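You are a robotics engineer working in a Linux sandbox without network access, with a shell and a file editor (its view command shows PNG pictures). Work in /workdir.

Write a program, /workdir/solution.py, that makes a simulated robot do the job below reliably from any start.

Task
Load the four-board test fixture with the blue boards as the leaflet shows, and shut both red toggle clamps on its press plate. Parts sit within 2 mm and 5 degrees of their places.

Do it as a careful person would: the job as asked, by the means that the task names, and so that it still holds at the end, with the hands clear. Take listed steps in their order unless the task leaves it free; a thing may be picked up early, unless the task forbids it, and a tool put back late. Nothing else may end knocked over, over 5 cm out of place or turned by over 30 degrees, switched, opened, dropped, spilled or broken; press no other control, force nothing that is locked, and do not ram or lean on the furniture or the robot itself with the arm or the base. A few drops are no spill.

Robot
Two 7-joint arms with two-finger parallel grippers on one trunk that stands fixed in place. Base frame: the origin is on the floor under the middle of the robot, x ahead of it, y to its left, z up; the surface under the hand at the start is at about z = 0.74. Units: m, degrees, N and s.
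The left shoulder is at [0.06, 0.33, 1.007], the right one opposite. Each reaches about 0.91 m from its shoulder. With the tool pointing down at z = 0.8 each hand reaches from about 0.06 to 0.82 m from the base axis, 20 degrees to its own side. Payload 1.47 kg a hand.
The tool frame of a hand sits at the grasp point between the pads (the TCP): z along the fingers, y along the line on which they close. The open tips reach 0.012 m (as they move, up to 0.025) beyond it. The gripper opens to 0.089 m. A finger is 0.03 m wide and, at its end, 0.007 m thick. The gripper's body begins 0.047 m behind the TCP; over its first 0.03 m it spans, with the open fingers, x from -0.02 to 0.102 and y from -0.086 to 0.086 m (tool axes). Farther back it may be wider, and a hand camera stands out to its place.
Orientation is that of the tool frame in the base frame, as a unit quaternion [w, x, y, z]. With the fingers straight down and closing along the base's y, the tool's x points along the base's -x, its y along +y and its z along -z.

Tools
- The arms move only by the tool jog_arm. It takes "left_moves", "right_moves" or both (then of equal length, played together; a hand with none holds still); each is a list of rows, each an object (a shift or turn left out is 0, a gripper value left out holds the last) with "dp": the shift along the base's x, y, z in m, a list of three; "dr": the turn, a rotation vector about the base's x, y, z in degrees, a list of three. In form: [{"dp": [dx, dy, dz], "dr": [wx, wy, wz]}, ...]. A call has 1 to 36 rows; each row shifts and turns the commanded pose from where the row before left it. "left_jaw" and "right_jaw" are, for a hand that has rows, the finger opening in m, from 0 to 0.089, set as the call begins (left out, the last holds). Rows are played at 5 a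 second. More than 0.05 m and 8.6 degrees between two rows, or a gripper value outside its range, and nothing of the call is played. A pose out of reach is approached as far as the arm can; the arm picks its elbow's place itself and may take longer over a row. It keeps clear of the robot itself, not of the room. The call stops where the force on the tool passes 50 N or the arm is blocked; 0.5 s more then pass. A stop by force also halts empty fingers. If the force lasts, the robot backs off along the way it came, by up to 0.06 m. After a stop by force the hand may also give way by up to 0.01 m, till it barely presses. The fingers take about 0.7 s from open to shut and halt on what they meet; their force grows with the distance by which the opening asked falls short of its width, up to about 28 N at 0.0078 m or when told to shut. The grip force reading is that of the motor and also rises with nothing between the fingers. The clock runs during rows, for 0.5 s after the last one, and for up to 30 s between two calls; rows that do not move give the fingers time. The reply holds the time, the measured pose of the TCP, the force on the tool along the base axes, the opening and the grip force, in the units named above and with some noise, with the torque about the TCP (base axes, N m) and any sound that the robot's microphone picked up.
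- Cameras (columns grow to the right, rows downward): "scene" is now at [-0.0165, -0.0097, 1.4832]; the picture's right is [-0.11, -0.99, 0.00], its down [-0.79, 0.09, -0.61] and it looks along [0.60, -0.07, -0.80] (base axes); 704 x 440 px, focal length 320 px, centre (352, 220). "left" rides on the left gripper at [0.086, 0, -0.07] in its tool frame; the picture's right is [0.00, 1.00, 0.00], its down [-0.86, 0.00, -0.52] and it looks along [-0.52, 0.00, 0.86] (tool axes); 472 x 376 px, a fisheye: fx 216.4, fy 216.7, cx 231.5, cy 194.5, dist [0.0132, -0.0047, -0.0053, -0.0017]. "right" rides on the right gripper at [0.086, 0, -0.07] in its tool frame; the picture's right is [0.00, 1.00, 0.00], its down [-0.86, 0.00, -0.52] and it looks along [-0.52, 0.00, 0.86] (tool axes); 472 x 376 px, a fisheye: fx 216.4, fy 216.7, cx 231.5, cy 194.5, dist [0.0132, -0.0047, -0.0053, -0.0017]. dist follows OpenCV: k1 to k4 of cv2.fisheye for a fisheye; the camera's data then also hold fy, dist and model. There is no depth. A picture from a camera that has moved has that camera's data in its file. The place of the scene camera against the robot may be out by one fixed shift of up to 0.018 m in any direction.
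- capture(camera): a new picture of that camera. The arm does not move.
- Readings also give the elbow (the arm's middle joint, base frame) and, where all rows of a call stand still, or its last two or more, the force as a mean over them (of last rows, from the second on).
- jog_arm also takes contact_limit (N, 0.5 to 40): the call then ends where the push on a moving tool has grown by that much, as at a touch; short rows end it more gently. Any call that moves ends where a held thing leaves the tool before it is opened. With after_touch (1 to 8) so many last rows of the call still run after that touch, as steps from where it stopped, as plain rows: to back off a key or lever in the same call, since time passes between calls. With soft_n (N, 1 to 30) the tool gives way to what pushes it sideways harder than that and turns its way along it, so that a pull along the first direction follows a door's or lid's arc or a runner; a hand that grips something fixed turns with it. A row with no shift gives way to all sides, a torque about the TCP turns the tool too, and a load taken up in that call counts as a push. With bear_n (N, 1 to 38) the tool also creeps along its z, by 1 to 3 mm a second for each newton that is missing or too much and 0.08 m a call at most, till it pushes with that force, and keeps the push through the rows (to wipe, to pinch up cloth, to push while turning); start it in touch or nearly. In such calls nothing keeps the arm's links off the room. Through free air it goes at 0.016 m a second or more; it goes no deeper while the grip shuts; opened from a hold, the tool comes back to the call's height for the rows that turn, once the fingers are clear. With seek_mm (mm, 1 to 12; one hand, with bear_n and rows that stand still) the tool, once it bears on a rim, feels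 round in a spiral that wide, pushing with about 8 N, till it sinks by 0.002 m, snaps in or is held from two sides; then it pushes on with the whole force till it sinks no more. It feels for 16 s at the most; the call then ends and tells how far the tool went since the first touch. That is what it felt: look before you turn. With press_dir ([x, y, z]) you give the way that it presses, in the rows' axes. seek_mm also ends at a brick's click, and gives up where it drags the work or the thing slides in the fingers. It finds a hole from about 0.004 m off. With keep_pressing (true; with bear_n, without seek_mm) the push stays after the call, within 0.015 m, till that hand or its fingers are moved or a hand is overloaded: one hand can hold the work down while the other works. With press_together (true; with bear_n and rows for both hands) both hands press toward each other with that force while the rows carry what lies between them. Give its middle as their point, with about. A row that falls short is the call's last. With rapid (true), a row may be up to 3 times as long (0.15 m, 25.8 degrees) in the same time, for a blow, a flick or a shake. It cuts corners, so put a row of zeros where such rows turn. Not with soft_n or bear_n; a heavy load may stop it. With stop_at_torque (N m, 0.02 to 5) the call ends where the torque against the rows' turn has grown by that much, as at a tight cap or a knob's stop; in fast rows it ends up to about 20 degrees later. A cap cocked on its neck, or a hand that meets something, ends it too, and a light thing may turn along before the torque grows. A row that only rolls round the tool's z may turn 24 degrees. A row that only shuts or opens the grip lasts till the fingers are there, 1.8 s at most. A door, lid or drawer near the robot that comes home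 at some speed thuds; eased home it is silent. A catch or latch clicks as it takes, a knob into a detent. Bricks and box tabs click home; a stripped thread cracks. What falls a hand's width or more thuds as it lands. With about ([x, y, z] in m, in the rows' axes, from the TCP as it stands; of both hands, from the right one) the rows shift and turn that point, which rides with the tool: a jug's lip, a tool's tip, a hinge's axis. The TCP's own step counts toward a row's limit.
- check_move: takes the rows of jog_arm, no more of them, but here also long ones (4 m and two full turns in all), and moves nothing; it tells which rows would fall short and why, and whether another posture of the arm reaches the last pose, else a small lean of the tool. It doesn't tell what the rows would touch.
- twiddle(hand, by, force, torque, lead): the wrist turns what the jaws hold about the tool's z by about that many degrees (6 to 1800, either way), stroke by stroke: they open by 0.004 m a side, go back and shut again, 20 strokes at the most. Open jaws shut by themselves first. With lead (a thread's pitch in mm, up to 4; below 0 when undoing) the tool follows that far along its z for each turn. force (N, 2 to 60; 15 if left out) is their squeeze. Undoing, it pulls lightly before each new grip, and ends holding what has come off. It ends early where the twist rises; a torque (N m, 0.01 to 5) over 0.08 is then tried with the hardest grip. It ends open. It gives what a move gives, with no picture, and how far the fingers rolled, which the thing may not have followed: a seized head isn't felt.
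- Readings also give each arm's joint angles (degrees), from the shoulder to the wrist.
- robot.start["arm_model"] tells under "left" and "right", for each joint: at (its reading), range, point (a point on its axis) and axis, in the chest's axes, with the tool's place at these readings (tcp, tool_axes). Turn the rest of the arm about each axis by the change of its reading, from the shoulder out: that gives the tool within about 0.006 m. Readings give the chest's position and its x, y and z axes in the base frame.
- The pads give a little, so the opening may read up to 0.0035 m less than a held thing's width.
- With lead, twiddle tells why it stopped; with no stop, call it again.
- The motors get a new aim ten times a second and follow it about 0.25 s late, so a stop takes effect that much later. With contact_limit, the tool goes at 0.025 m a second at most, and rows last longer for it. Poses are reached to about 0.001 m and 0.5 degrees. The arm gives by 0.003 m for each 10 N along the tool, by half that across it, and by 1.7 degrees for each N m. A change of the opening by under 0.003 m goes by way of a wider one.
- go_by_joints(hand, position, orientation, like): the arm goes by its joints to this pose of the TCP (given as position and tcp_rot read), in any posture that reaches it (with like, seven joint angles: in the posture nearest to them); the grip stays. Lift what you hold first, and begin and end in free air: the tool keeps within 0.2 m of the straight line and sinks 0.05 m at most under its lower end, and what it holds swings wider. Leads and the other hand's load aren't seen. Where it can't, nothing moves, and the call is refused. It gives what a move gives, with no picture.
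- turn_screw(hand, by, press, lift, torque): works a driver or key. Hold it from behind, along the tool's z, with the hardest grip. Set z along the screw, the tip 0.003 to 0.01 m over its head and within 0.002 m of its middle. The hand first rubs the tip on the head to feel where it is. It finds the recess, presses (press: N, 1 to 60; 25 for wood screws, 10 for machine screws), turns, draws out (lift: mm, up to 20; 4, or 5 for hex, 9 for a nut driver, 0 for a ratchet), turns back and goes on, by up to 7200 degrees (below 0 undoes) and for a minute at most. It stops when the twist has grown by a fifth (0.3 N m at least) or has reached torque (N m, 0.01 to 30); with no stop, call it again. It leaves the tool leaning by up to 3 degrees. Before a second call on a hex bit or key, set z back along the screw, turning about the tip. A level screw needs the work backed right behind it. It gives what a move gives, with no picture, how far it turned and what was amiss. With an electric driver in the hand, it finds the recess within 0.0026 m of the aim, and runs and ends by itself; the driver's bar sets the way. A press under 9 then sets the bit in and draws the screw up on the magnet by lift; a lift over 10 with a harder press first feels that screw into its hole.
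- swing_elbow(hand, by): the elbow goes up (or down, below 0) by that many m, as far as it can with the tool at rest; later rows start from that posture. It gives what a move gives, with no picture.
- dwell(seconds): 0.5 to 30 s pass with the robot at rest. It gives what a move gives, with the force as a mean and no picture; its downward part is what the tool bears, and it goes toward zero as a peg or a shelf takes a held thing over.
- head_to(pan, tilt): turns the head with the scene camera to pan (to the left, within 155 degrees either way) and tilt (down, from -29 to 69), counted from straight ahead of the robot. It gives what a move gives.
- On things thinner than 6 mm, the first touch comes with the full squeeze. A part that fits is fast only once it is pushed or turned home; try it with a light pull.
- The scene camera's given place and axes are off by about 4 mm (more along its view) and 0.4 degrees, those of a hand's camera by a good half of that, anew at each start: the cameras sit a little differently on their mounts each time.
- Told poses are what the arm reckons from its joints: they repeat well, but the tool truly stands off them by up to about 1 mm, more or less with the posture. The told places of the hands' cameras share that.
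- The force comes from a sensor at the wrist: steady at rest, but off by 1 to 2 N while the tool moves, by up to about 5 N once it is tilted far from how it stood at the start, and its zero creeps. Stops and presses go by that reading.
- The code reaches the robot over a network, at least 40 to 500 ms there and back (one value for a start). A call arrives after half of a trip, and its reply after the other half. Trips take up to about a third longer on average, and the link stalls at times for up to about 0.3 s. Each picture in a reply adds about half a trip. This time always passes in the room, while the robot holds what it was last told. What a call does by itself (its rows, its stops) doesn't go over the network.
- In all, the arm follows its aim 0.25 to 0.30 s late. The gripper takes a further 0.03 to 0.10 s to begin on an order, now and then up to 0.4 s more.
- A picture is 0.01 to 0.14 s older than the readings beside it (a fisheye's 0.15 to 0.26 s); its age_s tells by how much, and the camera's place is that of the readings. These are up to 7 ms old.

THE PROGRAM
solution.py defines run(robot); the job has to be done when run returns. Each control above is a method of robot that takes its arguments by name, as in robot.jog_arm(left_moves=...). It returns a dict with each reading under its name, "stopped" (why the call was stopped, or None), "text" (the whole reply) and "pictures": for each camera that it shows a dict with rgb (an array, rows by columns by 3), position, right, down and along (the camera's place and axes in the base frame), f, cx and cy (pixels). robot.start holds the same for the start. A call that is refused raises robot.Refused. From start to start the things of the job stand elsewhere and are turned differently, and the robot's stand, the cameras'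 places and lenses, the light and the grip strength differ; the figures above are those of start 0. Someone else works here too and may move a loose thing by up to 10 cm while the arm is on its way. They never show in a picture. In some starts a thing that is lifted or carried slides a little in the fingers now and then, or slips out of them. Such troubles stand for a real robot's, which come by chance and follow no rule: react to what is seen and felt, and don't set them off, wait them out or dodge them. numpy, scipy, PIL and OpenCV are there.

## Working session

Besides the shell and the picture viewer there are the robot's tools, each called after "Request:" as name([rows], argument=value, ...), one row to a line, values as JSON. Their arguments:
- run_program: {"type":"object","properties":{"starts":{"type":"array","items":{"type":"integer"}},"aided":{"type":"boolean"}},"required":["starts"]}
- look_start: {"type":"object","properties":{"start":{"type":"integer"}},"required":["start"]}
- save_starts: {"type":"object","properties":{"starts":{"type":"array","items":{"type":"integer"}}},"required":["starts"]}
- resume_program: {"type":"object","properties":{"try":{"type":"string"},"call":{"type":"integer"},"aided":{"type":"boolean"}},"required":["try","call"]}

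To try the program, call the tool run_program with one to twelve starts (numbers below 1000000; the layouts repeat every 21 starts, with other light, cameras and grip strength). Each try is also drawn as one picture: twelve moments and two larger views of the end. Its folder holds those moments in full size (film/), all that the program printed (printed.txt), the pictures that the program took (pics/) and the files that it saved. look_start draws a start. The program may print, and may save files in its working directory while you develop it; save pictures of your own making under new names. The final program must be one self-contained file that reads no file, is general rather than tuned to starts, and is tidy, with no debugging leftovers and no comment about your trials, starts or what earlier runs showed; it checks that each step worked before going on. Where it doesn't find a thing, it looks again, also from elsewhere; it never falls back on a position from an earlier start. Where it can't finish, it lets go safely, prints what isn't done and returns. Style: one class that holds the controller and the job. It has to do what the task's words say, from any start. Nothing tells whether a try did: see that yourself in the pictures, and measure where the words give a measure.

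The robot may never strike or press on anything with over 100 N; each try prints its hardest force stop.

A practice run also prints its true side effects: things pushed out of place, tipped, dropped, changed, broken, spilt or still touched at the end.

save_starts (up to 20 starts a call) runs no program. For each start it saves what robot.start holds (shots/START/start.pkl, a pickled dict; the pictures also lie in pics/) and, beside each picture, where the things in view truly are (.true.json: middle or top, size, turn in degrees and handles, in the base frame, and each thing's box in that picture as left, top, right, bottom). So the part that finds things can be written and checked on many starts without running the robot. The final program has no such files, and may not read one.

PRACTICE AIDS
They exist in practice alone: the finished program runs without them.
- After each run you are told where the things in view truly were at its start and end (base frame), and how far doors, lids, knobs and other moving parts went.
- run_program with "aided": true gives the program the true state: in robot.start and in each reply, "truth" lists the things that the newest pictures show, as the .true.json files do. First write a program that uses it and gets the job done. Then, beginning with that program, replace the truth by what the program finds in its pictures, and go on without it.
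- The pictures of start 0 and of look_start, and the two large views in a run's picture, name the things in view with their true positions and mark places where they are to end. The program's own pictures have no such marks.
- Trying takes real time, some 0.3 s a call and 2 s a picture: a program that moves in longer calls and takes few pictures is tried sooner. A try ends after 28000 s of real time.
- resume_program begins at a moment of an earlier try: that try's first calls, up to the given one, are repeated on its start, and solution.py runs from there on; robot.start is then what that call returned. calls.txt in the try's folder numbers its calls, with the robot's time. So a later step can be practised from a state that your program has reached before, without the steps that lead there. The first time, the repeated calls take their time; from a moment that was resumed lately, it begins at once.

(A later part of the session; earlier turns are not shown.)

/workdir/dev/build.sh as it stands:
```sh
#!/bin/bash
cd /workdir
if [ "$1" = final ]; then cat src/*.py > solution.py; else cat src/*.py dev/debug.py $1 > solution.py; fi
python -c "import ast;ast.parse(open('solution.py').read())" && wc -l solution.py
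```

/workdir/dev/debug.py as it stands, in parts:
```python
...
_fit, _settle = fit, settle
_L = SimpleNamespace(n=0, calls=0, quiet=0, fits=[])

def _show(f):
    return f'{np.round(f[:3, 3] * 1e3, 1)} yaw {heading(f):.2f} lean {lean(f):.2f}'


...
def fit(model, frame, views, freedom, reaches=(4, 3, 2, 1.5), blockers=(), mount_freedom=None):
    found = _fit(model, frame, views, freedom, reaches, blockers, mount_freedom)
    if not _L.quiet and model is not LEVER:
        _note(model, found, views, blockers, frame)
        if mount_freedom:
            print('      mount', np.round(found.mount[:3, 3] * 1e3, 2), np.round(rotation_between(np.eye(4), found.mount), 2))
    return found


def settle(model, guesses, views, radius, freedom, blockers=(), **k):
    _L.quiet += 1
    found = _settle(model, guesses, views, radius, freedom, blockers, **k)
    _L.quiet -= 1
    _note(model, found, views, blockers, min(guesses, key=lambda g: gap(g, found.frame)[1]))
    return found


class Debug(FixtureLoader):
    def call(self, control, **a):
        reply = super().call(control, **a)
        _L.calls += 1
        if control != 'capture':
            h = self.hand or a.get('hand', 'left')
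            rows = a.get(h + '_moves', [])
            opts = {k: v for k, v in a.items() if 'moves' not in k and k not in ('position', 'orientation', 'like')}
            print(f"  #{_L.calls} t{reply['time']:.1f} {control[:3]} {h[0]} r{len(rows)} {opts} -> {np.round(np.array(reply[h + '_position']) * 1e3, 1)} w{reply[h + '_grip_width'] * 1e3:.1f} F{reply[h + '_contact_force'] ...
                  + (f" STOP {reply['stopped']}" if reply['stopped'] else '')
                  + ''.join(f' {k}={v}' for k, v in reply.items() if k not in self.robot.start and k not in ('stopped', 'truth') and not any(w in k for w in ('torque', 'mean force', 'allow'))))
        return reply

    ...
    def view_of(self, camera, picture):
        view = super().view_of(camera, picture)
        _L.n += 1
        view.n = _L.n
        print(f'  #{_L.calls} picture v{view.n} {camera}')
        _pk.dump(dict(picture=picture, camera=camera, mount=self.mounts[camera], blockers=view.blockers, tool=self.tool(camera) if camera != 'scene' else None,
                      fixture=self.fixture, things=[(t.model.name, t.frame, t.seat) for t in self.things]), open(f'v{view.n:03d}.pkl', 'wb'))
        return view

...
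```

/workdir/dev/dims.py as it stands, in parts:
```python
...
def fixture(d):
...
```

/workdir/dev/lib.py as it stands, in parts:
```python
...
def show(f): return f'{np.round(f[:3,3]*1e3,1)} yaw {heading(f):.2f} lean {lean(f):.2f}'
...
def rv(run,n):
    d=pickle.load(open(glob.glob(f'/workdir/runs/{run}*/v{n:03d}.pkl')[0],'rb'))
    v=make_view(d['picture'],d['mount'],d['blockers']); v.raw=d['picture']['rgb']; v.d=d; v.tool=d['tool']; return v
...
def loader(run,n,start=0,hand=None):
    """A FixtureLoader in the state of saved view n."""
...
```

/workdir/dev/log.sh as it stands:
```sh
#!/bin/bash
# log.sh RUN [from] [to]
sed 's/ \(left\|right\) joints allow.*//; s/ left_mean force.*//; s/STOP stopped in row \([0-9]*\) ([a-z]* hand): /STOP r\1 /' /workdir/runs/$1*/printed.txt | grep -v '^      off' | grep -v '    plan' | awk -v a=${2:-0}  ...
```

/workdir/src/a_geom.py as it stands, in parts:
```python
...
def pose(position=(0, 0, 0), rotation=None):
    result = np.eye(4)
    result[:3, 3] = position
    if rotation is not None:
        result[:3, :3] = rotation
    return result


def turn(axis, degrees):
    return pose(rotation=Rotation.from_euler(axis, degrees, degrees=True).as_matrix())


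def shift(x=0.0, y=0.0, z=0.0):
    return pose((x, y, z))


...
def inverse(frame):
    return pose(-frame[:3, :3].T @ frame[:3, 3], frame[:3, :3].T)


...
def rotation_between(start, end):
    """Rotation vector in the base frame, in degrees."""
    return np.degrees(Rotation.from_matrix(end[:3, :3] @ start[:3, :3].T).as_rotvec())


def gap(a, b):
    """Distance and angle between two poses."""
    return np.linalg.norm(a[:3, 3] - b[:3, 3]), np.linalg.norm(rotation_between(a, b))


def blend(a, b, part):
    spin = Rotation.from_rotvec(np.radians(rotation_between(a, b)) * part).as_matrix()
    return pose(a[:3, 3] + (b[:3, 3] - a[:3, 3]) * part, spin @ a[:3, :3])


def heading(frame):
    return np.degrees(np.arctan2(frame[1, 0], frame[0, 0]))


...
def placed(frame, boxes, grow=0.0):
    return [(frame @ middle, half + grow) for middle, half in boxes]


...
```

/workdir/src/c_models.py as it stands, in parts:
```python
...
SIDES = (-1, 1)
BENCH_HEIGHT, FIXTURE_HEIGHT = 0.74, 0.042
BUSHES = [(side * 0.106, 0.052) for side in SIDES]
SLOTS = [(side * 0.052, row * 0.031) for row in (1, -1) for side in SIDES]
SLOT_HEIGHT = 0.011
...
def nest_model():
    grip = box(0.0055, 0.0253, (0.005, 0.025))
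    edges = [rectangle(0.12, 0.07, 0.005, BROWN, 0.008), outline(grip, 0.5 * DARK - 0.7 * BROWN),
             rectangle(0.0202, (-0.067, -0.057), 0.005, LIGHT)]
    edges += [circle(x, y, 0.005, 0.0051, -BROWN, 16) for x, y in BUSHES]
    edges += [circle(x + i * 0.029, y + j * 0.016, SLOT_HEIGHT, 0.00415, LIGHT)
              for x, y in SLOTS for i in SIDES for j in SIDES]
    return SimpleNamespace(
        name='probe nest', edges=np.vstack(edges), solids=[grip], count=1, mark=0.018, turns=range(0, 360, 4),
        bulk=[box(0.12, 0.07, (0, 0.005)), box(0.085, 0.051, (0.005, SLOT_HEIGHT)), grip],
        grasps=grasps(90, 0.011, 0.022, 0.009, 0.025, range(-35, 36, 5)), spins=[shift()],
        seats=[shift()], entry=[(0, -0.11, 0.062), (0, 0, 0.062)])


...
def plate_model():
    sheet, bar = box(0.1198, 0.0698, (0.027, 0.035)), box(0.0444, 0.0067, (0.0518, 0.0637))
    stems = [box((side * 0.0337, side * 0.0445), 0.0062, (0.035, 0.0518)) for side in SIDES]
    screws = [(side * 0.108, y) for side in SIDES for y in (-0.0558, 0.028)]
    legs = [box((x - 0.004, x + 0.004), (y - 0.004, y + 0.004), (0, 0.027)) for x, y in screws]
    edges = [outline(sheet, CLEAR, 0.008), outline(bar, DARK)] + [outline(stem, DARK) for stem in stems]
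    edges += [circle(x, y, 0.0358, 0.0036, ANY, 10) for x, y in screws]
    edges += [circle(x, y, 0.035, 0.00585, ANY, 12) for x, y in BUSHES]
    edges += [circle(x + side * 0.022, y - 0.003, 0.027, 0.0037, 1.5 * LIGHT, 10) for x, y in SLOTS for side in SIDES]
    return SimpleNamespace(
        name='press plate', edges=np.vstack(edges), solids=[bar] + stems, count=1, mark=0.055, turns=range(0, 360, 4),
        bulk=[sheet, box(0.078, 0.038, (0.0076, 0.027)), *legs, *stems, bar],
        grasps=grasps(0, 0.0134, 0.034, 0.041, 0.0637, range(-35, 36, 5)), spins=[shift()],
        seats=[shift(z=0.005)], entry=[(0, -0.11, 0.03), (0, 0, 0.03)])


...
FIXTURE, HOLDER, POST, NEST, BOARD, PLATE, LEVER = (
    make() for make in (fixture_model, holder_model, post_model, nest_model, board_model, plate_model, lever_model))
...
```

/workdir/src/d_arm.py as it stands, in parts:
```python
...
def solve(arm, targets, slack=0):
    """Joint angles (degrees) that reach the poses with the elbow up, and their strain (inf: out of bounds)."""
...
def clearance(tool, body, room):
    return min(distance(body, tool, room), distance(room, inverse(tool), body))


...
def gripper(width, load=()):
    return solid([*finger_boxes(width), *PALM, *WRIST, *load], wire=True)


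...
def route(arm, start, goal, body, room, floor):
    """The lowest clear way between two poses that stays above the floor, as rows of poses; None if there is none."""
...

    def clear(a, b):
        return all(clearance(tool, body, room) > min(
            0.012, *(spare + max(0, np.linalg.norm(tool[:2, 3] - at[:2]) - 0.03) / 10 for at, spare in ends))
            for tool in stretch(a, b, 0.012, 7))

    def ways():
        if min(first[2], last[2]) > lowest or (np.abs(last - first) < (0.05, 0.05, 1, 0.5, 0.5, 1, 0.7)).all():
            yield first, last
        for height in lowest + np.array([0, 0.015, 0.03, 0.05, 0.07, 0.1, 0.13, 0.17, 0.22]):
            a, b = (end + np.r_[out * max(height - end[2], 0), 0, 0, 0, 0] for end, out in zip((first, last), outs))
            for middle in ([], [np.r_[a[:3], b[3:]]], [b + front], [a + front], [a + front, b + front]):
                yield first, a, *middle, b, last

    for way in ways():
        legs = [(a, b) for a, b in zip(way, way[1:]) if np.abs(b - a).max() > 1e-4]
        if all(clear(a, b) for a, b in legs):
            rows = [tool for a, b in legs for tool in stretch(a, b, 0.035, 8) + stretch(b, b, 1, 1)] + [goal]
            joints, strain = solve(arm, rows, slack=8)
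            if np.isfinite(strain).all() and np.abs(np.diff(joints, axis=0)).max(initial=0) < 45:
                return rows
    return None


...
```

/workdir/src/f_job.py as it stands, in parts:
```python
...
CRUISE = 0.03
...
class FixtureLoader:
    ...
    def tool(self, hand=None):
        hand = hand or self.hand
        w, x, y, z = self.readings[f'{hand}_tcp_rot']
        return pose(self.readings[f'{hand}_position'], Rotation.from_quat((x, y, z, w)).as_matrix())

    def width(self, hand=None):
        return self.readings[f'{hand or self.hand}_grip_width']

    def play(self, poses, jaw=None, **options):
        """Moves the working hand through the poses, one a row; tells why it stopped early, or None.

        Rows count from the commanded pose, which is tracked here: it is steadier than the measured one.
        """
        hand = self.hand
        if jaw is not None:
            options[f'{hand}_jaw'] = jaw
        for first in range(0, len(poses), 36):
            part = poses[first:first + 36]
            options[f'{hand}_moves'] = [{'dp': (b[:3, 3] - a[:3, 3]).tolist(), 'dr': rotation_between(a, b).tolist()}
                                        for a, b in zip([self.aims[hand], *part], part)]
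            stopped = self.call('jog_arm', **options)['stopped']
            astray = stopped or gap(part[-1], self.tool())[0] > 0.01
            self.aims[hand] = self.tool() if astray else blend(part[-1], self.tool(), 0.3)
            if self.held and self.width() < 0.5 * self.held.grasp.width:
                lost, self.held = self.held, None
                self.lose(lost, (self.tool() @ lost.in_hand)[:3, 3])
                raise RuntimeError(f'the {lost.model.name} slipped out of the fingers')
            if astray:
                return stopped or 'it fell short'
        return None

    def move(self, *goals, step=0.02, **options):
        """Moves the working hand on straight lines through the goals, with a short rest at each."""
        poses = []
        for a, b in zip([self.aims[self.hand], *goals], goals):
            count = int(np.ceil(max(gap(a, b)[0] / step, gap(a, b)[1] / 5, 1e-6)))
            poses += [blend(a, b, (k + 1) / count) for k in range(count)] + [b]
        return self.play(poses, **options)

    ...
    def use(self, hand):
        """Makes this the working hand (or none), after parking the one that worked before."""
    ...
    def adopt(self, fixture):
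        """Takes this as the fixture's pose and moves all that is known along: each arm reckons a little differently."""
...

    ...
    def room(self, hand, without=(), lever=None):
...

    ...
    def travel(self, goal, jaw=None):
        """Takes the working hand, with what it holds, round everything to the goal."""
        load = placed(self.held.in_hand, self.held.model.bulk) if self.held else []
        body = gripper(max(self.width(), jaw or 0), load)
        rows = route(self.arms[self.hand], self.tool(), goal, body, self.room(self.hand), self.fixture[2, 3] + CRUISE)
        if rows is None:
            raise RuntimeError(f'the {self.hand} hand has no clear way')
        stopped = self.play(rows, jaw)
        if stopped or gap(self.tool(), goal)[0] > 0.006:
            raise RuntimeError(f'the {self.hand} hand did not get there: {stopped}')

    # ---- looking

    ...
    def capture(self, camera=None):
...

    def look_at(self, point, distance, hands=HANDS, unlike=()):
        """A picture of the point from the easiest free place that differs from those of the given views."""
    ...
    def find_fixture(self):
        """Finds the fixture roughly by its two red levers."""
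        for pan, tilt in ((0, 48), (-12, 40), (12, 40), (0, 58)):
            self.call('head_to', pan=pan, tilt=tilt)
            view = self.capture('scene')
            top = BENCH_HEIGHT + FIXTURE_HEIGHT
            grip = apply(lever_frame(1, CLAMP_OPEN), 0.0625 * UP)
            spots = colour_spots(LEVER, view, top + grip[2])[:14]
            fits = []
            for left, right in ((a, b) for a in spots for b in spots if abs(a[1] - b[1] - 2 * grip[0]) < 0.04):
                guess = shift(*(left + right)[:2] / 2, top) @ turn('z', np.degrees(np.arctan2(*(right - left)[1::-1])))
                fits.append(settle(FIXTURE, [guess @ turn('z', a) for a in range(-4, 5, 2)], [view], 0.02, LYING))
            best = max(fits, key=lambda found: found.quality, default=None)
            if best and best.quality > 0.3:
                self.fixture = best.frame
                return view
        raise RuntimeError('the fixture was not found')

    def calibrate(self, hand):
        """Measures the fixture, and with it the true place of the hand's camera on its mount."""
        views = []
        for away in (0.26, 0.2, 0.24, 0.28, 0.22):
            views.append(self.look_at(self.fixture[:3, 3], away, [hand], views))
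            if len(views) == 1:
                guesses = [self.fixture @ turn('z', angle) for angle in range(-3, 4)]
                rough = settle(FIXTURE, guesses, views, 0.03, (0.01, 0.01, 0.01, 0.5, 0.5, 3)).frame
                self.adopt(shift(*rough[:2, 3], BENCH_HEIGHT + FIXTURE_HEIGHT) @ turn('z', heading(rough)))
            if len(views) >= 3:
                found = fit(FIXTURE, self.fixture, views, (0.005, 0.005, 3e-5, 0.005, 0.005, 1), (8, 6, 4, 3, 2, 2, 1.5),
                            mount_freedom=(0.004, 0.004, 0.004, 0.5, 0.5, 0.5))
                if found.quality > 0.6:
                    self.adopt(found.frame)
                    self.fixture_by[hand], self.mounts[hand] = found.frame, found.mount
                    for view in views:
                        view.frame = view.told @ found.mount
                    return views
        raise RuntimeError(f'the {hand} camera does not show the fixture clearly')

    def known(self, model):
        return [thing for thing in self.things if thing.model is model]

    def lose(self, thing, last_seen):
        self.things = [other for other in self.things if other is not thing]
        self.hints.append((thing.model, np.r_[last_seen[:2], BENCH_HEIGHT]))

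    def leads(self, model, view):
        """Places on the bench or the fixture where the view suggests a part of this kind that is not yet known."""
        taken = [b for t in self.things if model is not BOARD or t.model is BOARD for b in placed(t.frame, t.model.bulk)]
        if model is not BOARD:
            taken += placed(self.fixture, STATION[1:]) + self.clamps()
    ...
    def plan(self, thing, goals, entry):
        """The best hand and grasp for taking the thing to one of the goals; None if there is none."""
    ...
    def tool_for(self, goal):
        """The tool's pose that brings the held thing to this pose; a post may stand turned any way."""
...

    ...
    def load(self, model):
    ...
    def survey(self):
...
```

```bash
cd /workdir && python - <<'E'
import re
def sub(f,a,b,n=1):
    s=open(f).read(); assert s.count(a)>=1,(f,a); open(f,'w').write(s.replace(a,b) if n==0 else s.replace(a,b,n))
# route
sub('src/d_arm.py','''    def clear(a, b):
        return all(clearance(tool, body, room) > min(
            0.012, *(''','''    def clear(a, b, margin):
        return all(clearance(tool, body, room) > min(
            margin, *(''')
sub('src/d_arm.py','''    for way in ways():
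        legs = [(a, b) for a, b in zip(way, way[1:]) if np.abs(b - a).max() > 1e-4]
        if all(clear(a, b) for a, b in legs):''','''    for margin, way in ((margin, way) for margin in (0.012, 0.006, 0.003) for way in ways()):
        legs = [(a, b) for a, b in zip(way, way[1:]) if np.abs(b - a).max() > 1e-4]
        if all(clear(a, b, margin) for a, b in legs):''')
sub('src/c_models.py','entry=[(0, -0.11, 0.062), (0, 0, 0.062)]','entry=[(0, -0.11, 0.068), (0, 0, 0.068)]')
sub('src/c_models.py','entry=[(0, -0.11, 0.03), (0, 0, 0.03)]','entry=[(0, -0.11, 0.035), (0, 0, 0.035)]')
f='src/f_job.py'
sub(f,"self.aims[hand] = self.tool() if astray else blend(part[-1], self.tool(), 0.3)","self.aims[hand] = self.tool() if astray else part[-1]")
sub(f,'''            raise RuntimeError(f'the {self.hand} hand did not get there: {stopped}')
''','''            raise RuntimeError(f'the {self.hand} hand did not get there: {stopped}')
        self.aims[self.hand] = blend(goal, self.tool(), 0.5)
''')
s=open(f).read()
a=s.index('    def calibrate(self, hand):'); b=s.index('    def known(self, model):')
s=s[:a]+'''    def calibrate(self, hand):
        """Measures the fixture from several sides, and with it the true place of the hand's camera on its mount."""
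        views, places = [], []
        for away in (0.26, 0.2, 0.24, 0.28, 0.22, 0.25):
            view = self.look_at(self.fixture[:3, 3], away, [hand], views)
            if view is None:
                continue
            guesses = [self.fixture @ turn('z', angle) for angle in range(-3, 4)]
            found = settle(FIXTURE, guesses, [view], 0.016 if views else 0.03, (0.01, 0.01, 0.01, 0.5, 0.5, 3), tries=5)
            if found.quality < 0.75:
                continue
            if not views:
                self.adopt(shift(*found.frame[:2, 3], FIXTURE_TOP) @ turn('z', heading(found.frame)))
            views.append(view)
            places.append(found.frame[:3, 3] - self.fixture[:3, 3])
            if len(views) >= 3:
                slopes = np.vstack([np.c_[np.eye(3)[:, :2], -view.told[:3, :3]] for view in views])
                x, y, *mount = np.linalg.solve(slopes.T @ slopes + 0.03 * np.eye(5), slopes.T @ np.ravel(places))
                for view in views:
                    view.frame = view.told @ pose(mount)
                found = fit(FIXTURE, shift(x, y) @ self.fixture, views, (0.005, 0.005, 3e-5, 0.005, 0.005, 1),
                            (3, 3, 2, 2, 1.5), mount_freedom=(0.004, 0.004, 0.004, 0.5, 0.5, 0.5))
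                if found.quality > 0.85:
                    self.adopt(found.frame)
                    self.fixture_by[hand], self.mounts[hand] = found.frame, pose(mount) @ found.mount
                    for view in views:
                        view.frame = view.told @ self.mounts[hand]
                    return views
        raise RuntimeError(f'the {hand} camera does not show the fixture clearly')

'''+s[b:]
s=s.replace("            top = BENCH_HEIGHT + FIXTURE_HEIGHT\n","").replace("view, top + grip[2]","view, FIXTURE_TOP + grip[2]").replace("/ 2, top) @","/ 2, FIXTURE_TOP) @")
open(f,'w').write(s)
sub('src/c_models.py','BENCH_HEIGHT, FIXTURE_HEIGHT = 0.74, 0.042\n','BENCH_HEIGHT, FIXTURE_HEIGHT = 0.74, 0.042\nFIXTURE_TOP = BENCH_HEIGHT + FIXTURE_HEIGHT\n')

# debug log to a file
d=open('dev/debug.py').read()
d=d.replace("_L = SimpleNamespace(n=0, calls=0, quiet=0, fits=[])","""_L = SimpleNamespace(n=0, calls=0, quiet=0, fits=[], file=open('log.txt', 'w'))
_print = print


def log(*a):
    _print(*a, file=_L.file, flush=True)


def print(*a):
    log(*a)
    _print(f'#{_L.calls}', *a)
""")
d=re.sub(r"print\(f'(  |==)",r"log(f'\1",d).replace('print(f"  #','log(f"  #').replace("print('      mount'","log('      mount'")
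d=d.replace("fixture=self.fixture, things","truth=self.readings.get('truth'), held=self.held and (self.held.model.name, self.held.in_hand), fixture=self.fixture, things")
open('dev/debug.py','w').write(d)
E
sed -i 's#/workdir/runs/$1\*/printed.txt#$(ls /workdir/runs/$1*/log.txt /workdir/runs/$1*/printed.txt 2>/dev/null | head -1)#' dev/log.sh
cat > dev/t1.py <<'E'
exec(open('/workdir/dev/lib.py').read())
for run,st in [('008',0)]+[(f'009_start{s}',s) for s in range(1,7)]:
  for hand,ns in (('left',(2,3,4)),('right',(5,6,7))):
    L,v=loader(run,ns[0],st); L.things=[]
    vs=[rv(run,n) for n in ns]
    it=iter(vs); L.look_at=lambda *a: next(it,None)
    t=time.time(); L.calibrate(hand)
    print(run,hand,show(L.fixture),(L.mounts[hand][:3,3]*1e3).round(1),rotation_between(np.eye(4),L.mounts[hand]).round(2),round(fit(FIXTURE,L.fixture,vs,[1e-6]*6,(1.5,)).quality,2),round(time.time()-t,1))
E
python dev/t1.py
```

```text
008 left [637.8 -50.9 782. ] yaw -90.12 lean 0.00 [ 1.1 -1.4  0.3] [-0.05 -0.01  0.07] 0.97 0.8
008 right [637.  -50.1 782. ] yaw -89.67 lean 0.00 [ 0.4  0.3 -2.4] [-0.23  0.27 -0.29] 0.97 0.9
009_start1 left [638.2   0.  782. ] yaw -90.09 lean 0.00 [ 1.5  0.6 -1.8] [-0.16 -0.08  0.11] 1.0 0.9
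009_start1 right [638.1  -0.4 782. ] yaw -89.93 lean 0.00 [-3.7  0.6  4.5] [ 0.02  0.33 -0.1 ] 0.99 0.9
009_start2 left [687.4 -50.5 782. ] yaw -89.83 lean 0.00 [ 0.3 -2.1 -0.4] [-0.24  0.31 -0.09] 0.96 0.9
009_start2 right [687.9 -49.8 782. ] yaw -90.45 lean 0.00 [4.8 1.1 4.2] [ 0.06 -0.32  0.27] 0.99 0.9
009_start3 left [637.9 -51.  782. ] yaw -90.23 lean 0.00 [ 1.5 -0.3  6.5] [-0.06 -0.19  0.1 ] 0.96 0.8
009_start3 right [637.9 -50.5 782. ] yaw -90.11 lean 0.00 [ 1.1  1.  -0. ] [-0.2  -0.03  0.15] 0.97 0.7
009_start4 left [637.7 -49.4 782. ] yaw -89.61 lean 0.00 [1.4 1.5 1.6] [-0.17  0.23 -0.25] 0.97 0.7
009_start4 right [638.1 -49.3 782. ] yaw -89.92 lean 0.00 [ 0.6 -1.5 -6.5] [-0.29  0.35 -0.06] 0.97 0.7
009_start5 left [687.7 -50.2 782. ] yaw -90.14 lean 0.00 [0.5 0.2 0.1] [-0.03 -0.03  0.03] 0.97 0.7
009_start5 right [686.  -50.1 782. ] yaw -89.99 lean 0.00 [2.7 1.8 0.7] [-0.01  0.05 -0.11] 0.99 0.7
009_start6 left [687.7 -49.7 782. ] yaw -89.94 lean 0.00 [1.8 3.  4.2] [-0.28  0.09  0.08] 0.98 0.7
009_start6 right [688.4 -50.6 782. ] yaw -89.92 lean 0.00 [-1.5  1.1 -1.9] [-0.09  0.14 -0.14] 0.98 0.7
```

```bash
cd /workdir && cat > dev/inj1.py <<'E'


import zlib as _zl
class Drops(Debug):
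    def place(self, thing, plan, seat):
        model = thing.model
        if model is NEST and self.rng.random() < 2:
            if not self.drop_nest:
                return super().place(thing, plan, seat)
        if model is POST and self.real_posts:
            return super().place(thing, plan, seat)
        goal = plan.before @ plan.in_hand @ inverse(thing.in_hand)
        body = gripper(self.width(), placed(thing.in_hand, model.bulk))
        rows = route(self.arms[self.hand], self.tool(), goal, body, self.room(self.hand), self.fixture[2, 3] + CRUISE) or [self.tool()]
        if model in (NEST, PLATE):
            end = self.tool_for(self.fixture @ model.seats[seat] @ shift(*model.entry[1]))
            rows += [blend(goal, end, k / 8) for k in range(1, 9)]
        length = np.cumsum([gap(a, b)[0] for a, b in zip([self.tool()] + rows, rows)])
        low = 0.6 if model in (NEST, PLATE) else 0.15
        n = int(np.searchsorted(length, self.rng.uniform(low, 1) * length[-1])) + 1
        self.play(rows[:n])
        frame = self.tool() @ thing.in_hand
        self.held = None
        self.play([self.aims[self.hand]] * 6, thing.grasp.width + 0.004)
        log('DROP', model.name, _show(frame))
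        thing.frame, thing.seat = shift(z=-1), seat
        self.move(shift(z=0.04) @ self.tool())
        first = self.look_at(np.r_[frame[:2, 3], 0.76], 0.26, [self.hand])
        if model is POST:
            self.look_at(np.r_[frame[:2, 3], 0.76], 0.3, [self.hand], [first])
            self.use(None)
            self.capture('scene')
        log('TRUTH', [(t['name'], t['centre'], t['yaw'], t['tilt']) for t in self.readings.get('truth', []) if model.name in t['name']])
        if model is NEST:
            raise SystemExit

    def run(self):
        self.rng = np.random.default_rng(_zl.crc32(np.ascontiguousarray(self.robot.start['pictures']['scene']['rgb']).tobytes()))
        self.real_posts = self.rng.random() < 0.3
        self.drop_nest = self.real_posts and self.rng.random() < 0.5
        self.survey()
        try:
            for model in (POST, NEST, BOARD, PLATE):
                self.load(model)
        except (SystemExit, RuntimeError) as e:
            print(e)
        self.use(None)
        self.capture('scene')
        log('TRUTH', [(t['name'], t['centre'], t['yaw'], t['tilt']) for t in self.readings.get('truth', []) if 'clamp' not in t['name']])


Debug = Drops
E
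dev/build.sh dev/inj1.py
```

```text
1443 solution.py
```

Request:
run_program(starts=[7,8,9,10,11,12,13,14,15,16], aided=true)

```text
start 7: the program ran to its end; ended at 271 s after 118 calls; force stops 0; side effects: none; picture: runs/010_start7/film.png
truly, at the start (base frame, m): guide post middle [0.758, -0.325, 0.78], turned 90.0 degrees; guide post middle [0.758, -0.375, 0.78], turned 90.0 degrees; probe nest middle [0.669, 0.321, 0.752], turned -173.0 degrees; timer board middle [0.346, -0.063, 0.749], turned -176.0 degrees; timer board middle [0.382, 0.027, 0.749], turned 108.0 degrees; timer board middle [0.491, -0.078, 0.758], turned 32.0 degrees; timer board middle [0.404, -0.16, 0.749], turned -86.0 degrees; press plate middle [0.548, -0.435, 0.772], turned -157.0 degrees; second clamp bar middle [0.638, -0.188, 0.871], turned to 88.0 degrees (shut 0.0, open 88.0); second toggle clamp middle [0.638, -0.227, 0.854], turned to 58.0 degrees (shut 0.0, open 58.0); first toggle clamp middle [0.638, 0.128, 0.854], turned to 58.0 degrees (shut 0.0, open 58.0); first clamp bar middle [0.638, 0.088, 0.871], turned to 88.0 degrees (shut 0.0, open 88.0)
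truly, at the end (base frame, m): guide post middle [0.749, -0.036, 0.745], turned -6.0 degrees; guide post middle [0.732, -0.28, 0.776], turned 48.0 degrees; probe nest middle [0.638, -0.051, 0.794], turned -90.0 degrees; timer board middle [0.67, 0.001, 0.802], turned -90.0 degrees; timer board middle [0.306, 0.001, 0.749], turned 104.0 degrees; timer board middle [0.516, -0.1, 0.758], turned -5.0 degrees; timer board middle [0.469, -0.061, 0.757], turned -140.0 degrees; press plate middle [0.545, -0.055, 0.803], turned -81.0 degrees; second toggle clamp middle [0.638, -0.227, 0.854], turned to 58.0 degrees (shut 0.0, open 58.0); second clamp bar middle [0.638, -0.188, 0.871], turned to 88.0 degrees (shut 0.0, open 88.0); first toggle clamp middle [0.638, 0.128, 0.854], turned to 58.0 degrees (shut 0.0, open 58.0); first clamp bar middle [0.638, 0.088, 0.871], turned to 88.0 degrees (shut 0.0, open 88.0)
truly, parts that move: second clamp bar turns from 0 (shut) to 88 (open) degrees: 88 at the start, 88 to 88 on the way, 88 at the end; second toggle clamp turns from 0 (shut) to 58 (open) degrees: 58 at the start, 58 to 58 on the way, 58 at the end; first toggle clamp turns from 0 (shut) to 58 (open) degrees: 58 at the start, 58 to 58 on the way, 58 at the end; first clamp bar turns from 0 (shut) to 88 (open) degrees: 88 at the start, 88 to 88 on the way, 88 at the end
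#95 the board is no longer where it was
#118 cpu 25.62671803

start 8: the program ran to its end; ended at 272 s after 120 calls; force stops 0; side effects: none; picture: runs/010_start8/film.png
truly, at the start (base frame, m): guide post middle [0.808, -0.325, 0.78], turned 90.0 degrees; guide post middle [0.808, -0.375, 0.78], turned 90.0 degrees; probe nest middle [0.685, 0.342, 0.752], turned -132.0 degrees; timer board middle [0.549, 0.062, 0.758], turned 21.0 degrees; timer board middle [0.47, -0.047, 0.749], turned 0.0 degrees; timer board middle [0.57, -0.175, 0.756], turned -109.0 degrees; timer board middle [0.486, -0.216, 0.75], turned 114.0 degrees; press plate middle [0.616, -0.442, 0.772], turned 72.0 degrees; second clamp bar middle [0.688, -0.188, 0.871], turned to 88.0 degrees (shut 0.0, open 88.0); second toggle clamp middle [0.688, -0.227, 0.854], turned to 58.0 degrees (shut 0.0, open 58.0); first clamp bar middle [0.688, 0.088, 0.871], turned to 88.0 degrees (shut 0.0, open 88.0); first toggle clamp middle [0.688, 0.128, 0.854], turned to 58.0 degrees (shut 0.0, open 58.0)
truly, at the end (base frame, m): guide post middle [0.786, -0.269, 0.776], turned 94.0 degrees; guide post middle [0.812, -0.124, 0.745], turned 0.0 degrees; probe nest middle [0.688, -0.05, 0.794], turned -90.0 degrees; timer board middle [0.716, -0.091, 0.806], turned -89.0 degrees; timer board middle [0.577, -0.002, 0.751], turned -86.0 degrees; timer board middle [0.698, -0.019, 0.807], turned -90.0 degrees; timer board middle [0.492, -0.207, 0.751], turned -82.0 degrees; press plate middle [0.469, -0.074, 0.774], turned -82.0 degrees; second toggle clamp middle [0.688, -0.227, 0.854], turned to 58.0 degrees (shut 0.0, open 58.0); second clamp bar middle [0.688, -0.188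, 0.871], turned to 88.0 degrees (shut 0.0, open 88.0)
truly, parts that move: second clamp bar turns from 0 (shut) to 88 (open) degrees: 88 at the start, 88 to 88 on the way, 88 at the end; second toggle clamp turns from 0 (shut) to 58 (open) degrees: 58 at the start, 58 to 58 on the way, 58 at the end; first clamp bar turns from 0 (shut) to 88 (open) degrees: 88 at the start, 88 to 88 on the way, 88 at the end; first toggle clamp turns from 0 (shut) to 58 (open) degrees: 58 at the start, 58 to 58 on the way, 58 at the end
#108 the press plate is no longer where it was
#120 cpu 30.526656131

start 9: the program ran to its end; ended at 115 s after 41 calls; force stops 0; side effects: none; picture: runs/010_start9/film.png
truly, at the start (base frame, m): guide post middle [0.808, -0.375, 0.78], turned 90.0 degrees; guide post middle [0.808, -0.425, 0.78], turned 90.0 degrees; probe nest middle [0.556, 0.28, 0.752], turned 132.0 degrees; timer board middle [0.475, 0.02, 0.749], turned 62.0 degrees; timer board middle [0.561, -0.241, 0.757], turned -127.0 degrees; timer board middle [0.428, -0.117, 0.749], turned 106.0 degrees; timer board middle [0.485, -0.333, 0.749], turned 159.0 degrees; press plate middle [0.668, -0.442, 0.772], turned 91.0 degrees; first clamp bar middle [0.688, 0.038, 0.871], turned to 88.0 degrees (shut 0.0, open 88.0); first toggle clamp middle [0.688, 0.078, 0.854], turned to 58.0 degrees (shut 0.0, open 58.0); second clamp bar middle [0.688, -0.238, 0.871], turned to 88.0 degrees (shut 0.0, open 88.0); second toggle clamp middle [0.688, -0.277, 0.854], turned to 58.0 degrees (shut 0.0, open 58.0)
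truly, at the end (base frame, m): guide post middle [0.752, -0.234, 0.818], turned 101.0 degrees; guide post middle [0.797, -0.274, 0.745], turned -22.0 degrees; probe nest middle [0.556, 0.28, 0.752], turned 132.0 degrees; timer board middle [0.475, 0.02, 0.749], turned 62.0 degrees; timer board middle [0.561, -0.241, 0.757], turned -127.0 degrees; timer board middle [0.428, -0.117, 0.749], turned 106.0 degrees; timer board middle [0.485, -0.333, 0.749], turned 159.0 degrees; press plate middle [0.668, -0.442, 0.772], turned 91.0 degrees; second toggle clamp middle [0.688, -0.277, 0.854], turned to 58.0 degrees (shut 0.0, open 58.0); second clamp bar middle [0.688, -0.238, 0.871], turned to 88.0 degrees (shut 0.0, open 88.0)
truly, parts that move: first clamp bar turns from 0 (shut) to 88 (open) degrees: 88 at the start, 88 to 88 on the way, 88 at the end; first toggle clamp turns from 0 (shut) to 58 (open) degrees: 58 at the start, 58 to 58 on the way, 58 at the end; second clamp bar turns from 0 (shut) to 88 (open) degrees: 88 at the start, 88 to 88 on the way, 88 at the end; second toggle clamp turns from 0 (shut) to 58 (open) degrees: 58 at the start, 58 to 58 on the way, 58 at the end
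#39 the guide post slipped out of the fingers
#39 no guide post was found
#39 no guide post was found
#39 no guide post was found
#39 no guide post was found
#39 no guide post was found
#39 no guide post was found
#39 not every guide post is in its place
#41 cpu 14.620385099

start 10: the program ran to its end; ended at 168 s after 70 calls; force stops 0; side effects: none; picture: runs/010_start10/film.png
truly, at the start (base frame, m): guide post middle [0.758, -0.175, 0.78], turned 90.0 degrees; guide post middle [0.758, -0.225, 0.78], turned 90.0 degrees; probe nest middle [0.679, 0.496, 0.752], turned -52.0 degrees; timer board middle [0.377, 0.183, 0.749], turned 159.0 degrees; timer board middle [0.476, 0.353, 0.749], turned -14.0 degrees; timer board middle [0.517, 0.047, 0.755], turned -90.0 degrees; timer board middle [0.476, 0.163, 0.757], turned 114.0 degrees; press plate middle [0.542, -0.226, 0.772], turned -29.0 degrees; second clamp bar middle [0.638, -0.038, 0.871], turned to 88.0 degrees (shut 0.0, open 88.0); first toggle clamp middle [0.638, 0.277, 0.854], turned to 58.0 degrees (shut 0.0, open 58.0); first clamp bar middle [0.638, 0.238, 0.871], turned to 88.0 degrees (shut 0.0, open 88.0); second toggle clamp middle [0.638, -0.077, 0.854], turned to 58.0 degrees (shut 0.0, open 58.0)
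truly, at the end (base frame, m): guide post middle [0.718, 0.049, 0.818], turned 112.0 degrees; guide post middle [0.716, -0.074, 0.745], turned 90.0 degrees; probe nest middle [0.637, 0.099, 0.794], turned -90.0 degrees; timer board middle [0.377, 0.183, 0.749], turned 159.0 degrees; timer board middle [0.476, 0.353, 0.749], turned -14.0 degrees; timer board middle [0.517, 0.047, 0.755], turned -90.0 degrees; timer board middle [0.476, 0.163, 0.757], turned 114.0 degrees; press plate middle [0.542, -0.226, 0.772], turned -29.0 degrees; first toggle clamp middle [0.638, 0.277, 0.854], turned to 58.0 degrees (shut 0.0, open 58.0); first clamp bar middle [0.638, 0.238, 0.871], turned to 88.0 degrees (shut 0.0, open 88.0)
truly, parts that move: second clamp bar turns from 0 (shut) to 88 (open) degrees: 88 at the start, 88 to 88 on the way, 88 at the end; first toggle clamp turns from 0 (shut) to 58 (open) degrees: 58 at the start, 58 to 58 on the way, 58 at the end; first clamp bar turns from 0 (shut) to 88 (open) degrees: 88 at the start, 88 to 88 on the way, 88 at the end; second toggle clamp turns from 0 (shut) to 58 (open) degrees: 58 at the start, 58 to 58 on the way, 58 at the end
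#47 the right hand did not get there: stopped in row 12 (right hand): the arm was blocked (forearm on something outside); the commanded pose is now the measured one
#48 the right hand did not get there: stopped in row 3 (right hand): the arm was blocked (forearm on something outside); the commanded pose is now the measured one
#49 the right hand did not get there: stopped in row 3 (right hand): the arm was blocked (forearm on something outside); the commanded pose is now the measured one
#50 the right hand did not get there: stopped in row 3 (right hand): the arm was blocked; the commanded pose is now the measured one
#51 the right hand did not get there: stopped in row 3 (right hand): the arm was blocked; the commanded pose is now the measured one
#52 the right hand did not get there: stopped in row 3 (right hand): the arm was blocked; the commanded pose is now the measured one
#53 the right hand did not get there: stopped in row 3 (right hand): the arm was blocked (forearm on something outside); the commanded pose is now the measured one
#68 not every probe nest is in its place
#70 cpu 15.067459148

start 11: the program ran to its end; ended at 313 s after 124 calls; force stops 0; side effects: none; picture: runs/010_start11/film.png
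truly, at the start (base frame, m): guide post middle [0.758, -0.225, 0.78], turned 90.0 degrees; guide post middle [0.758, -0.275, 0.78], turned 90.0 degrees; probe nest middle [0.493, 0.437, 0.752], turned -87.0 degrees; timer board middle [0.376, 0.02, 0.749], turned 102.0 degrees; timer board middle [0.493, 0.226, 0.758], turned 128.0 degrees; timer board middle [0.674, -0.175, 0.749], turned 9.0 degrees; timer board middle [0.406, -0.084, 0.749], turned 166.0 degrees; press plate middle [0.42, -0.278, 0.772], turned 66.0 degrees; first clamp bar middle [0.638, 0.188, 0.871], turned to 88.0 degrees (shut 0.0, open 88.0); first toggle clamp middle [0.638, 0.228, 0.854], turned to 58.0 degrees (shut 0.0, open 58.0)
truly, at the end (base frame, m): guide post middle [0.69, -0.056, 0.8], turned 101.0 degrees; guide post middle [0.736, -0.162, 0.745], turned -14.0 degrees; probe nest middle [0.639, 0.051, 0.794], turned -90.0 degrees; timer board middle [0.532, 0.098, 0.761], turned -90.0 degrees; timer board middle [0.47, 0.022, 0.758], turned -110.0 degrees; timer board middle [0.603, -0.001, 0.805], turned -90.0 degrees; timer board middle [0.67, 0.103, 0.802], turned -90.0 degrees; press plate middle [0.543, 0.039, 0.806], turned -93.0 degrees; second toggle clamp middle [0.638, -0.127, 0.854], turned to 58.0 degrees (shut 0.0, open 58.0); second clamp bar middle [0.638, -0.088, 0.871], turned to 88.0 degrees (shut 0.0, open 88.0); first toggle clamp middle [0.638, 0.228, 0.854], turned to 58.0 degrees (shut 0.0, open 58.0); first clamp bar middle [0.638, 0.188, 0.871], turned to 88.0 degrees (shut 0.0, open 88.0)
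truly, parts that move: first clamp bar turns from 0 (shut) to 88 (open) degrees: 88 at the start, 88 to 88 on the way, 88 at the end; first toggle clamp turns from 0 (shut) to 58 (open) degrees: 58 at the start, 58 to 58 on the way, 58 at the end; second toggle clamp turns from 0 (shut) to 58 (open) degrees: 58 at the start, 58 to 58 on the way, 58 at the end; second clamp bar turns from 0 (shut) to 88 (open) degrees: 88 at the start, 88 to 88 on the way, 88 at the end
#68 the board slipped out of the fingers
#124 Traceback (most recent call last):
  File "solution.py", line 1387, in run
    Debug(robot).run()
    ~~~~~~~~~~~~~~~~^^
  File "solution.py", line 1438, in run
    self.use(None)
    ~~~~~~~~^^^^^^
  File "solution.py", line 781, in use
    self.travel(PARKING[self.hand], WIDE)
    ~~~~~~~~~~~^^^^^^^^^^^^^^^^^^^^^^^^^^
  File "solution.py", line 833, in travel
    raise RuntimeError(f'the {self.hand} hand did not get there: {stopped}')
RuntimeError: the right hand did not get there: stopped in row 14 (right hand): the arm was blocked; the commanded pose is now the measured one

#124 cpu 42.190844318

start 12: the program ran to its end; ended at 241 s after 114 calls; force stops 0; side effects: none; picture: runs/010_start12/film.png
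truly, at the start (base frame, m): guide post middle [0.758, -0.275, 0.78], turned 90.0 degrees; guide post middle [0.758, -0.325, 0.78], turned 90.0 degrees; probe nest middle [0.491, 0.325, 0.752], turned 149.0 degrees; timer board middle [0.412, 0.133, 0.749], turned 120.0 degrees; timer board middle [0.364, -0.061, 0.749], turned -76.0 degrees; timer board middle [0.497, 0.036, 0.758], turned -105.0 degrees; timer board middle [0.436, -0.072, 0.749], turned 91.0 degrees; press plate middle [0.562, -0.342, 0.772], turned -167.0 degrees; first clamp bar middle [0.638, 0.138, 0.871], turned to 88.0 degrees (shut 0.0, open 88.0); first toggle clamp middle [0.638, 0.178, 0.854], turned to 58.0 degrees (shut 0.0, open 58.0); second clamp bar middle [0.638, -0.138, 0.871], turned to 88.0 degrees (shut 0.0, open 88.0); second toggle clamp middle [0.638, -0.177, 0.854], turned to 58.0 degrees (shut 0.0, open 58.0)
truly, at the end (base frame, m): guide post middle [0.735, -0.251, 0.776], turned 69.0 degrees; probe nest middle [0.639, 0.001, 0.794], turned -90.0 degrees; timer board middle [0.514, 0.058, 0.757], turned 30.0 degrees; timer board middle [0.57, -0.049, 0.8], turned -90.0 degrees; timer board middle [0.639, 0.05, 0.806], turned -90.0 degrees; timer board middle [0.606, 0.053, 0.804], turned -90.0 degrees; press plate middle [0.502, -0.094, 0.797], turned -105.0 degrees; first toggle clamp middle [0.638, 0.178, 0.854], turned to 58.0 degrees (shut 0.0, open 58.0); second toggle clamp middle [0.638, -0.177, 0.854], turned to 58.0 degrees (shut 0.0, open 58.0); first clamp bar middle [0.638, 0.138, 0.871], turned to 88.0 degrees (shut 0.0, open 88.0); second clamp bar middle [0.638, -0.138, 0.871], turned to 88.0 degrees (shut 0.0, open 88.0)
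truly, parts that move: first clamp bar turns from 0 (shut) to 88 (open) degrees: 88 at the start, 88 to 88 on the way, 88 at the end; first toggle clamp turns from 0 (shut) to 58 (open) degrees: 58 at the start, 58 to 58 on the way, 58 at the end; second clamp bar turns from 0 (shut) to 88 (open) degrees: 88 at the start, 88 to 88 on the way, 88 at the end; second toggle clamp turns from 0 (shut) to 58 (open) degrees: 58 at the start, 58 to 58 on the way, 58 at the end
#114 cpu 24.860144169

start 13: the program ran to its end; ended at 254 s after 118 calls; force stops 0; side effects: none; picture: runs/010_start13/film.png
truly, at the start (base frame, m): guide post middle [0.758, -0.325, 0.78], turned 90.0 degrees; guide post middle [0.758, -0.375, 0.78], turned 90.0 degrees; probe nest middle [0.649, 0.328, 0.752], turned -10.0 degrees; timer board middle [0.369, -0.008, 0.749], turned 162.0 degrees; timer board middle [0.493, -0.137, 0.758], turned 11.0 degrees; timer board middle [0.462, -0.23, 0.755], turned -10.0 degrees; timer board middle [0.396, -0.151, 0.749], turned -89.0 degrees; press plate middle [0.542, -0.428, 0.772], turned 62.0 degrees; first clamp bar middle [0.638, 0.088, 0.871], turned to 88.0 degrees (shut 0.0, open 88.0); second clamp bar middle [0.638, -0.188, 0.871], turned to 88.0 degrees (shut 0.0, open 88.0); first toggle clamp middle [0.638, 0.128, 0.854], turned to 58.0 degrees (shut 0.0, open 58.0); second toggle clamp middle [0.638, -0.227, 0.854], turned to 58.0 degrees (shut 0.0, open 58.0)
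truly, at the end (base frame, m): guide post middle [0.719, -0.103, 0.818], turned 111.0 degrees; guide post middle [0.73, -0.28, 0.776], turned 55.0 degrees; probe nest middle [0.638, -0.05, 0.794], turned -90.0 degrees; timer board middle [0.669, 0.002, 0.802], turned -90.0 degrees; timer board middle [0.482, -0.126, 0.758], turned -31.0 degrees; timer board middle [0.514, -0.169, 0.758], turned -34.0 degrees; timer board middle [0.526, 0.0, 0.754], turned -89.0 degrees; press plate middle [0.58, -0.05, 0.813], turned -91.0 degrees; second toggle clamp middle [0.638, -0.227, 0.854], turned to 58.0 degrees (shut 0.0, open 58.0); second clamp bar middle [0.638, -0.188, 0.871], turned to 88.0 degrees (shut 0.0, open 88.0); first toggle clamp middle [0.638, 0.128, 0.854], turned to 58.0 degrees (shut 0.0, open 58.0); first clamp bar middle [0.638, 0.088, 0.871], turned to 88.0 degrees (shut 0.0, open 88.0)
truly, parts that move: first clamp bar turns from 0 (shut) to 88 (open) degrees: 88 at the start, 88 to 88 on the way, 88 at the end; second clamp bar turns from 0 (shut) to 88 (open) degrees: 88 at the start, 88 to 88 on the way, 88 at the end; first toggle clamp turns from 0 (shut) to 58 (open) degrees: 58 at the start, 58 to 58 on the way, 58 at the end; second toggle clamp turns from 0 (shut) to 58 (open) degrees: 58 at the start, 58 to 58 on the way, 58 at the end
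#49 the probe nest is no longer where it was
#118 cpu 27.079066285

start 14: the program ran to its end; ended at 330 s after 134 calls; force stops 0; side effects: none; picture: runs/010_start14/film.png
truly, at the start (base frame, m): guide post middle [0.808, -0.225, 0.78], turned 90.0 degrees; guide post middle [0.808, -0.275, 0.78], turned 90.0 degrees; probe nest middle [0.667, 0.375, 0.752], turned 93.0 degrees; timer board middle [0.543, 0.2, 0.758], turned -90.0 degrees; timer board middle [0.41, -0.005, 0.749], turned 149.0 degrees; timer board middle [0.549, 0.052, 0.758], turned 47.0 degrees; timer board middle [0.526, -0.088, 0.757], turned 77.0 degrees; press plate middle [0.559, -0.271, 0.772], turned -29.0 degrees; second clamp bar middle [0.688, -0.088, 0.871], turned to 88.0 degrees (shut 0.0, open 88.0); second toggle clamp middle [0.688, -0.127, 0.854], turned to 58.0 degrees (shut 0.0, open 58.0); first clamp bar middle [0.688, 0.188, 0.871], turned to 88.0 degrees (shut 0.0, open 88.0); first toggle clamp middle [0.688, 0.228, 0.854], turned to 58.0 degrees (shut 0.0, open 58.0)
truly, at the end (base frame, m): guide post middle [0.78, -0.181, 0.776], turned 95.0 degrees; probe nest middle [0.689, 0.049, 0.794], turned -90.0 degrees; timer board middle [0.657, 0.101, 0.802], turned -90.0 degrees; timer board middle [0.465, 0.028, 0.749], turned -172.0 degrees; timer board middle [0.548, 0.033, 0.758], turned 11.0 degrees; timer board middle [0.563, -0.07, 0.757], turned 103.0 degrees; press plate middle [0.542, 0.044, 0.78], turned -87.0 degrees; first toggle clamp middle [0.688, 0.228, 0.854], turned to 58.0 degrees (shut 0.0, open 58.0); first clamp bar middle [0.688, 0.188, 0.871], turned to 88.0 degrees (shut 0.0, open 88.0)
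truly, parts that move: second clamp bar turns from 0 (shut) to 88 (open) degrees: 88 at the start, 88 to 88 on the way, 88 at the end; second toggle clamp turns from 0 (shut) to 58 (open) degrees: 58 at the start, 58 to 58 on the way, 58 at the end; first clamp bar turns from 0 (shut) to 88 (open) degrees: 88 at the start, 88 to 88 on the way, 88 at the end; first toggle clamp turns from 0 (shut) to 58 (open) degrees: 58 at the start, 58 to 58 on the way, 58 at the end
#134 cpu 36.462969377

start 15: the program ran to its end; ended at 194 s after 86 calls; force stops 0; side effects: none; picture: runs/010_start15/film.png
truly, at the start (base frame, m): guide post middle [0.808, -0.275, 0.78], turned 90.0 degrees; guide post middle [0.808, -0.325, 0.78], turned 90.0 degrees; probe nest middle [0.549, 0.376, 0.752], turned 114.0 degrees; timer board middle [0.498, 0.117, 0.754], turned -122.0 degrees; timer board middle [0.719, 0.242, 0.749], turned -61.0 degrees; timer board middle [0.549, -0.136, 0.758], turned 14.0 degrees; timer board middle [0.421, -0.107, 0.749], turned -119.0 degrees; press plate middle [0.477, -0.309, 0.772], turned 161.0 degrees; first clamp bar middle [0.688, 0.138, 0.871], turned to 88.0 degrees (shut 0.0, open 88.0); first toggle clamp middle [0.688, 0.177, 0.854], turned to 58.0 degrees (shut 0.0, open 58.0); second clamp bar middle [0.688, -0.138, 0.871], turned to 88.0 degrees (shut 0.0, open 88.0); second toggle clamp middle [0.688, -0.177, 0.854], turned to 58.0 degrees (shut 0.0, open 58.0)
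truly, at the end (base frame, m): guide post middle [0.749, -0.137, 0.818], turned 103.0 degrees; probe nest middle [0.683, -0.001, 0.801], turned -92.0 degrees; timer board middle [0.498, 0.117, 0.754], turned -122.0 degrees; timer board middle [0.719, 0.242, 0.749], turned -61.0 degrees; timer board middle [0.549, -0.136, 0.758], turned 14.0 degrees; timer board middle [0.421, -0.107, 0.749], turned -119.0 degrees; press plate middle [0.477, -0.309, 0.772], turned 161.0 degrees; first toggle clamp middle [0.688, 0.177, 0.854], turned to 58.0 degrees (shut 0.0, open 58.0); second toggle clamp middle [0.688, -0.177, 0.854], turned to 58.0 degrees (shut 0.0, open 58.0); first clamp bar middle [0.688, 0.138, 0.871], turned to 88.0 degrees (shut 0.0, open 88.0); second clamp bar middle [0.688, -0.138, 0.871], turned to 88.0 degrees (shut 0.0, open 88.0)
truly, parts that move: first clamp bar turns from 0 (shut) to 88 (open) degrees: 88 at the start, 88 to 88 on the way, 88 at the end; first toggle clamp turns from 0 (shut) to 58 (open) degrees: 58 at the start, 58 to 58 on the way, 58 at the end; second clamp bar turns from 0 (shut) to 88 (open) degrees: 88 at the start, 88 to 88 on the way, 88 at the end; second toggle clamp turns from 0 (shut) to 58 (open) degrees: 58 at the start, 58 to 58 on the way, 58 at the end
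#85 the probe nest does not go home
#85 the left hand has no clear way
#86 Traceback (most recent call last):
  File "solution.py", line 1387, in run
    Debug(robot).run()
    ~~~~~~~~~~~~~~~~^^
  File "solution.py", line 1439, in run
    self.capture('scene')
    ~~~~~~~~~~~~^^^^^^^^^
  File "solution.py", line 848, in capture
    self.held.frame = self.tool() @ self.held.in_hand
                      ~~~~~~~~~^^
  File "solution.py", line 732, in tool
    w, x, y, z = self.readings[f'{hand}_tcp_rot']
                 ~~~~~~~~~~~~~^^^^^^^^^^^^^^^^^^^
KeyError: 'None_tcp_rot'

#86 cpu 14.604523244

start 16: the program ran to its end; ended at 132 s after 63 calls; force stops 0; side effects: none; picture: runs/010_start16/film.png
truly, at the start (base frame, m): guide post middle [0.758, -0.175, 0.78], turned 90.0 degrees; guide post middle [0.758, -0.225, 0.78], turned 90.0 degrees; probe nest middle [0.666, 0.47, 0.752], turned -98.0 degrees; timer board middle [0.418, 0.354, 0.749], turned -34.0 degrees; timer board middle [0.449, 0.032, 0.754], turned -68.0 degrees; timer board middle [0.354, 0.025, 0.749], turned -2.0 degrees; timer board middle [0.476, 0.167, 0.757], turned -158.0 degrees; press plate middle [0.577, -0.276, 0.772], turned 160.0 degrees; first clamp bar middle [0.638, 0.238, 0.871], turned to 88.0 degrees (shut 0.0, open 88.0); first toggle clamp middle [0.638, 0.277, 0.854], turned to 58.0 degrees (shut 0.0, open 58.0); second clamp bar middle [0.638, -0.038, 0.871], turned to 88.0 degrees (shut 0.0, open 88.0); second toggle clamp middle [0.638, -0.077, 0.854], turned to 58.0 degrees (shut 0.0, open 58.0)
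truly, at the end (base frame, m): guide post middle [0.69, -0.006, 0.8], turned 91.0 degrees; guide post middle [0.69, 0.206, 0.8], turned 105.0 degrees; probe nest middle [0.666, 0.47, 0.752], turned -98.0 degrees; timer board middle [0.418, 0.354, 0.749], turned -34.0 degrees; timer board middle [0.449, 0.032, 0.754], turned -68.0 degrees; timer board middle [0.354, 0.025, 0.749], turned -2.0 degrees; timer board middle [0.476, 0.167, 0.757], turned -158.0 degrees; press plate middle [0.577, -0.276, 0.772], turned 160.0 degrees; first toggle clamp middle [0.638, 0.277, 0.854], turned to 58.0 degrees (shut 0.0, open 58.0); first clamp bar middle [0.638, 0.238, 0.871], turned to 88.0 degrees (shut 0.0, open 88.0)
truly, parts that move: first clamp bar turns from 0 (shut) to 88 (open) degrees: 88 at the start, 88 to 88 on the way, 88 at the end; first toggle clamp turns from 0 (shut) to 58 (open) degrees: 58 at the start, 58 to 58 on the way, 58 at the end; second clamp bar turns from 0 (shut) to 88 (open) degrees: 88 at the start, 88 to 88 on the way, 88 at the end; second toggle clamp turns from 0 (shut) to 58 (open) degrees: 58 at the start, 58 to 58 on the way, 58 at the end
#43 the right hand did not get there: stopped in row 12 (right hand): the arm was blocked (forearm on something outside); the commanded pose is now the measured one
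#44 the right hand did not get there: stopped in row 3 (right hand): the arm was blocked (forearm on something outside); the commanded pose is now the measured one
#45 the right hand did not get there: stopped in row 2 (right hand): the arm was blocked (forearm on something outside); the commanded pose is now the measured one
#46 the right hand did not get there: stopped in row 3 (right hand): the arm was blocked (forearm on something outside); the commanded pose is now the measured one
#47 the right hand did not get there: it fell short
#48 the right hand did not get there: stopped in row 2 (right hand): the arm was blocked (forearm on something outside); the commanded pose is now the measured one
#61 not every guide post is in its place
#63 cpu 15.558544563
```

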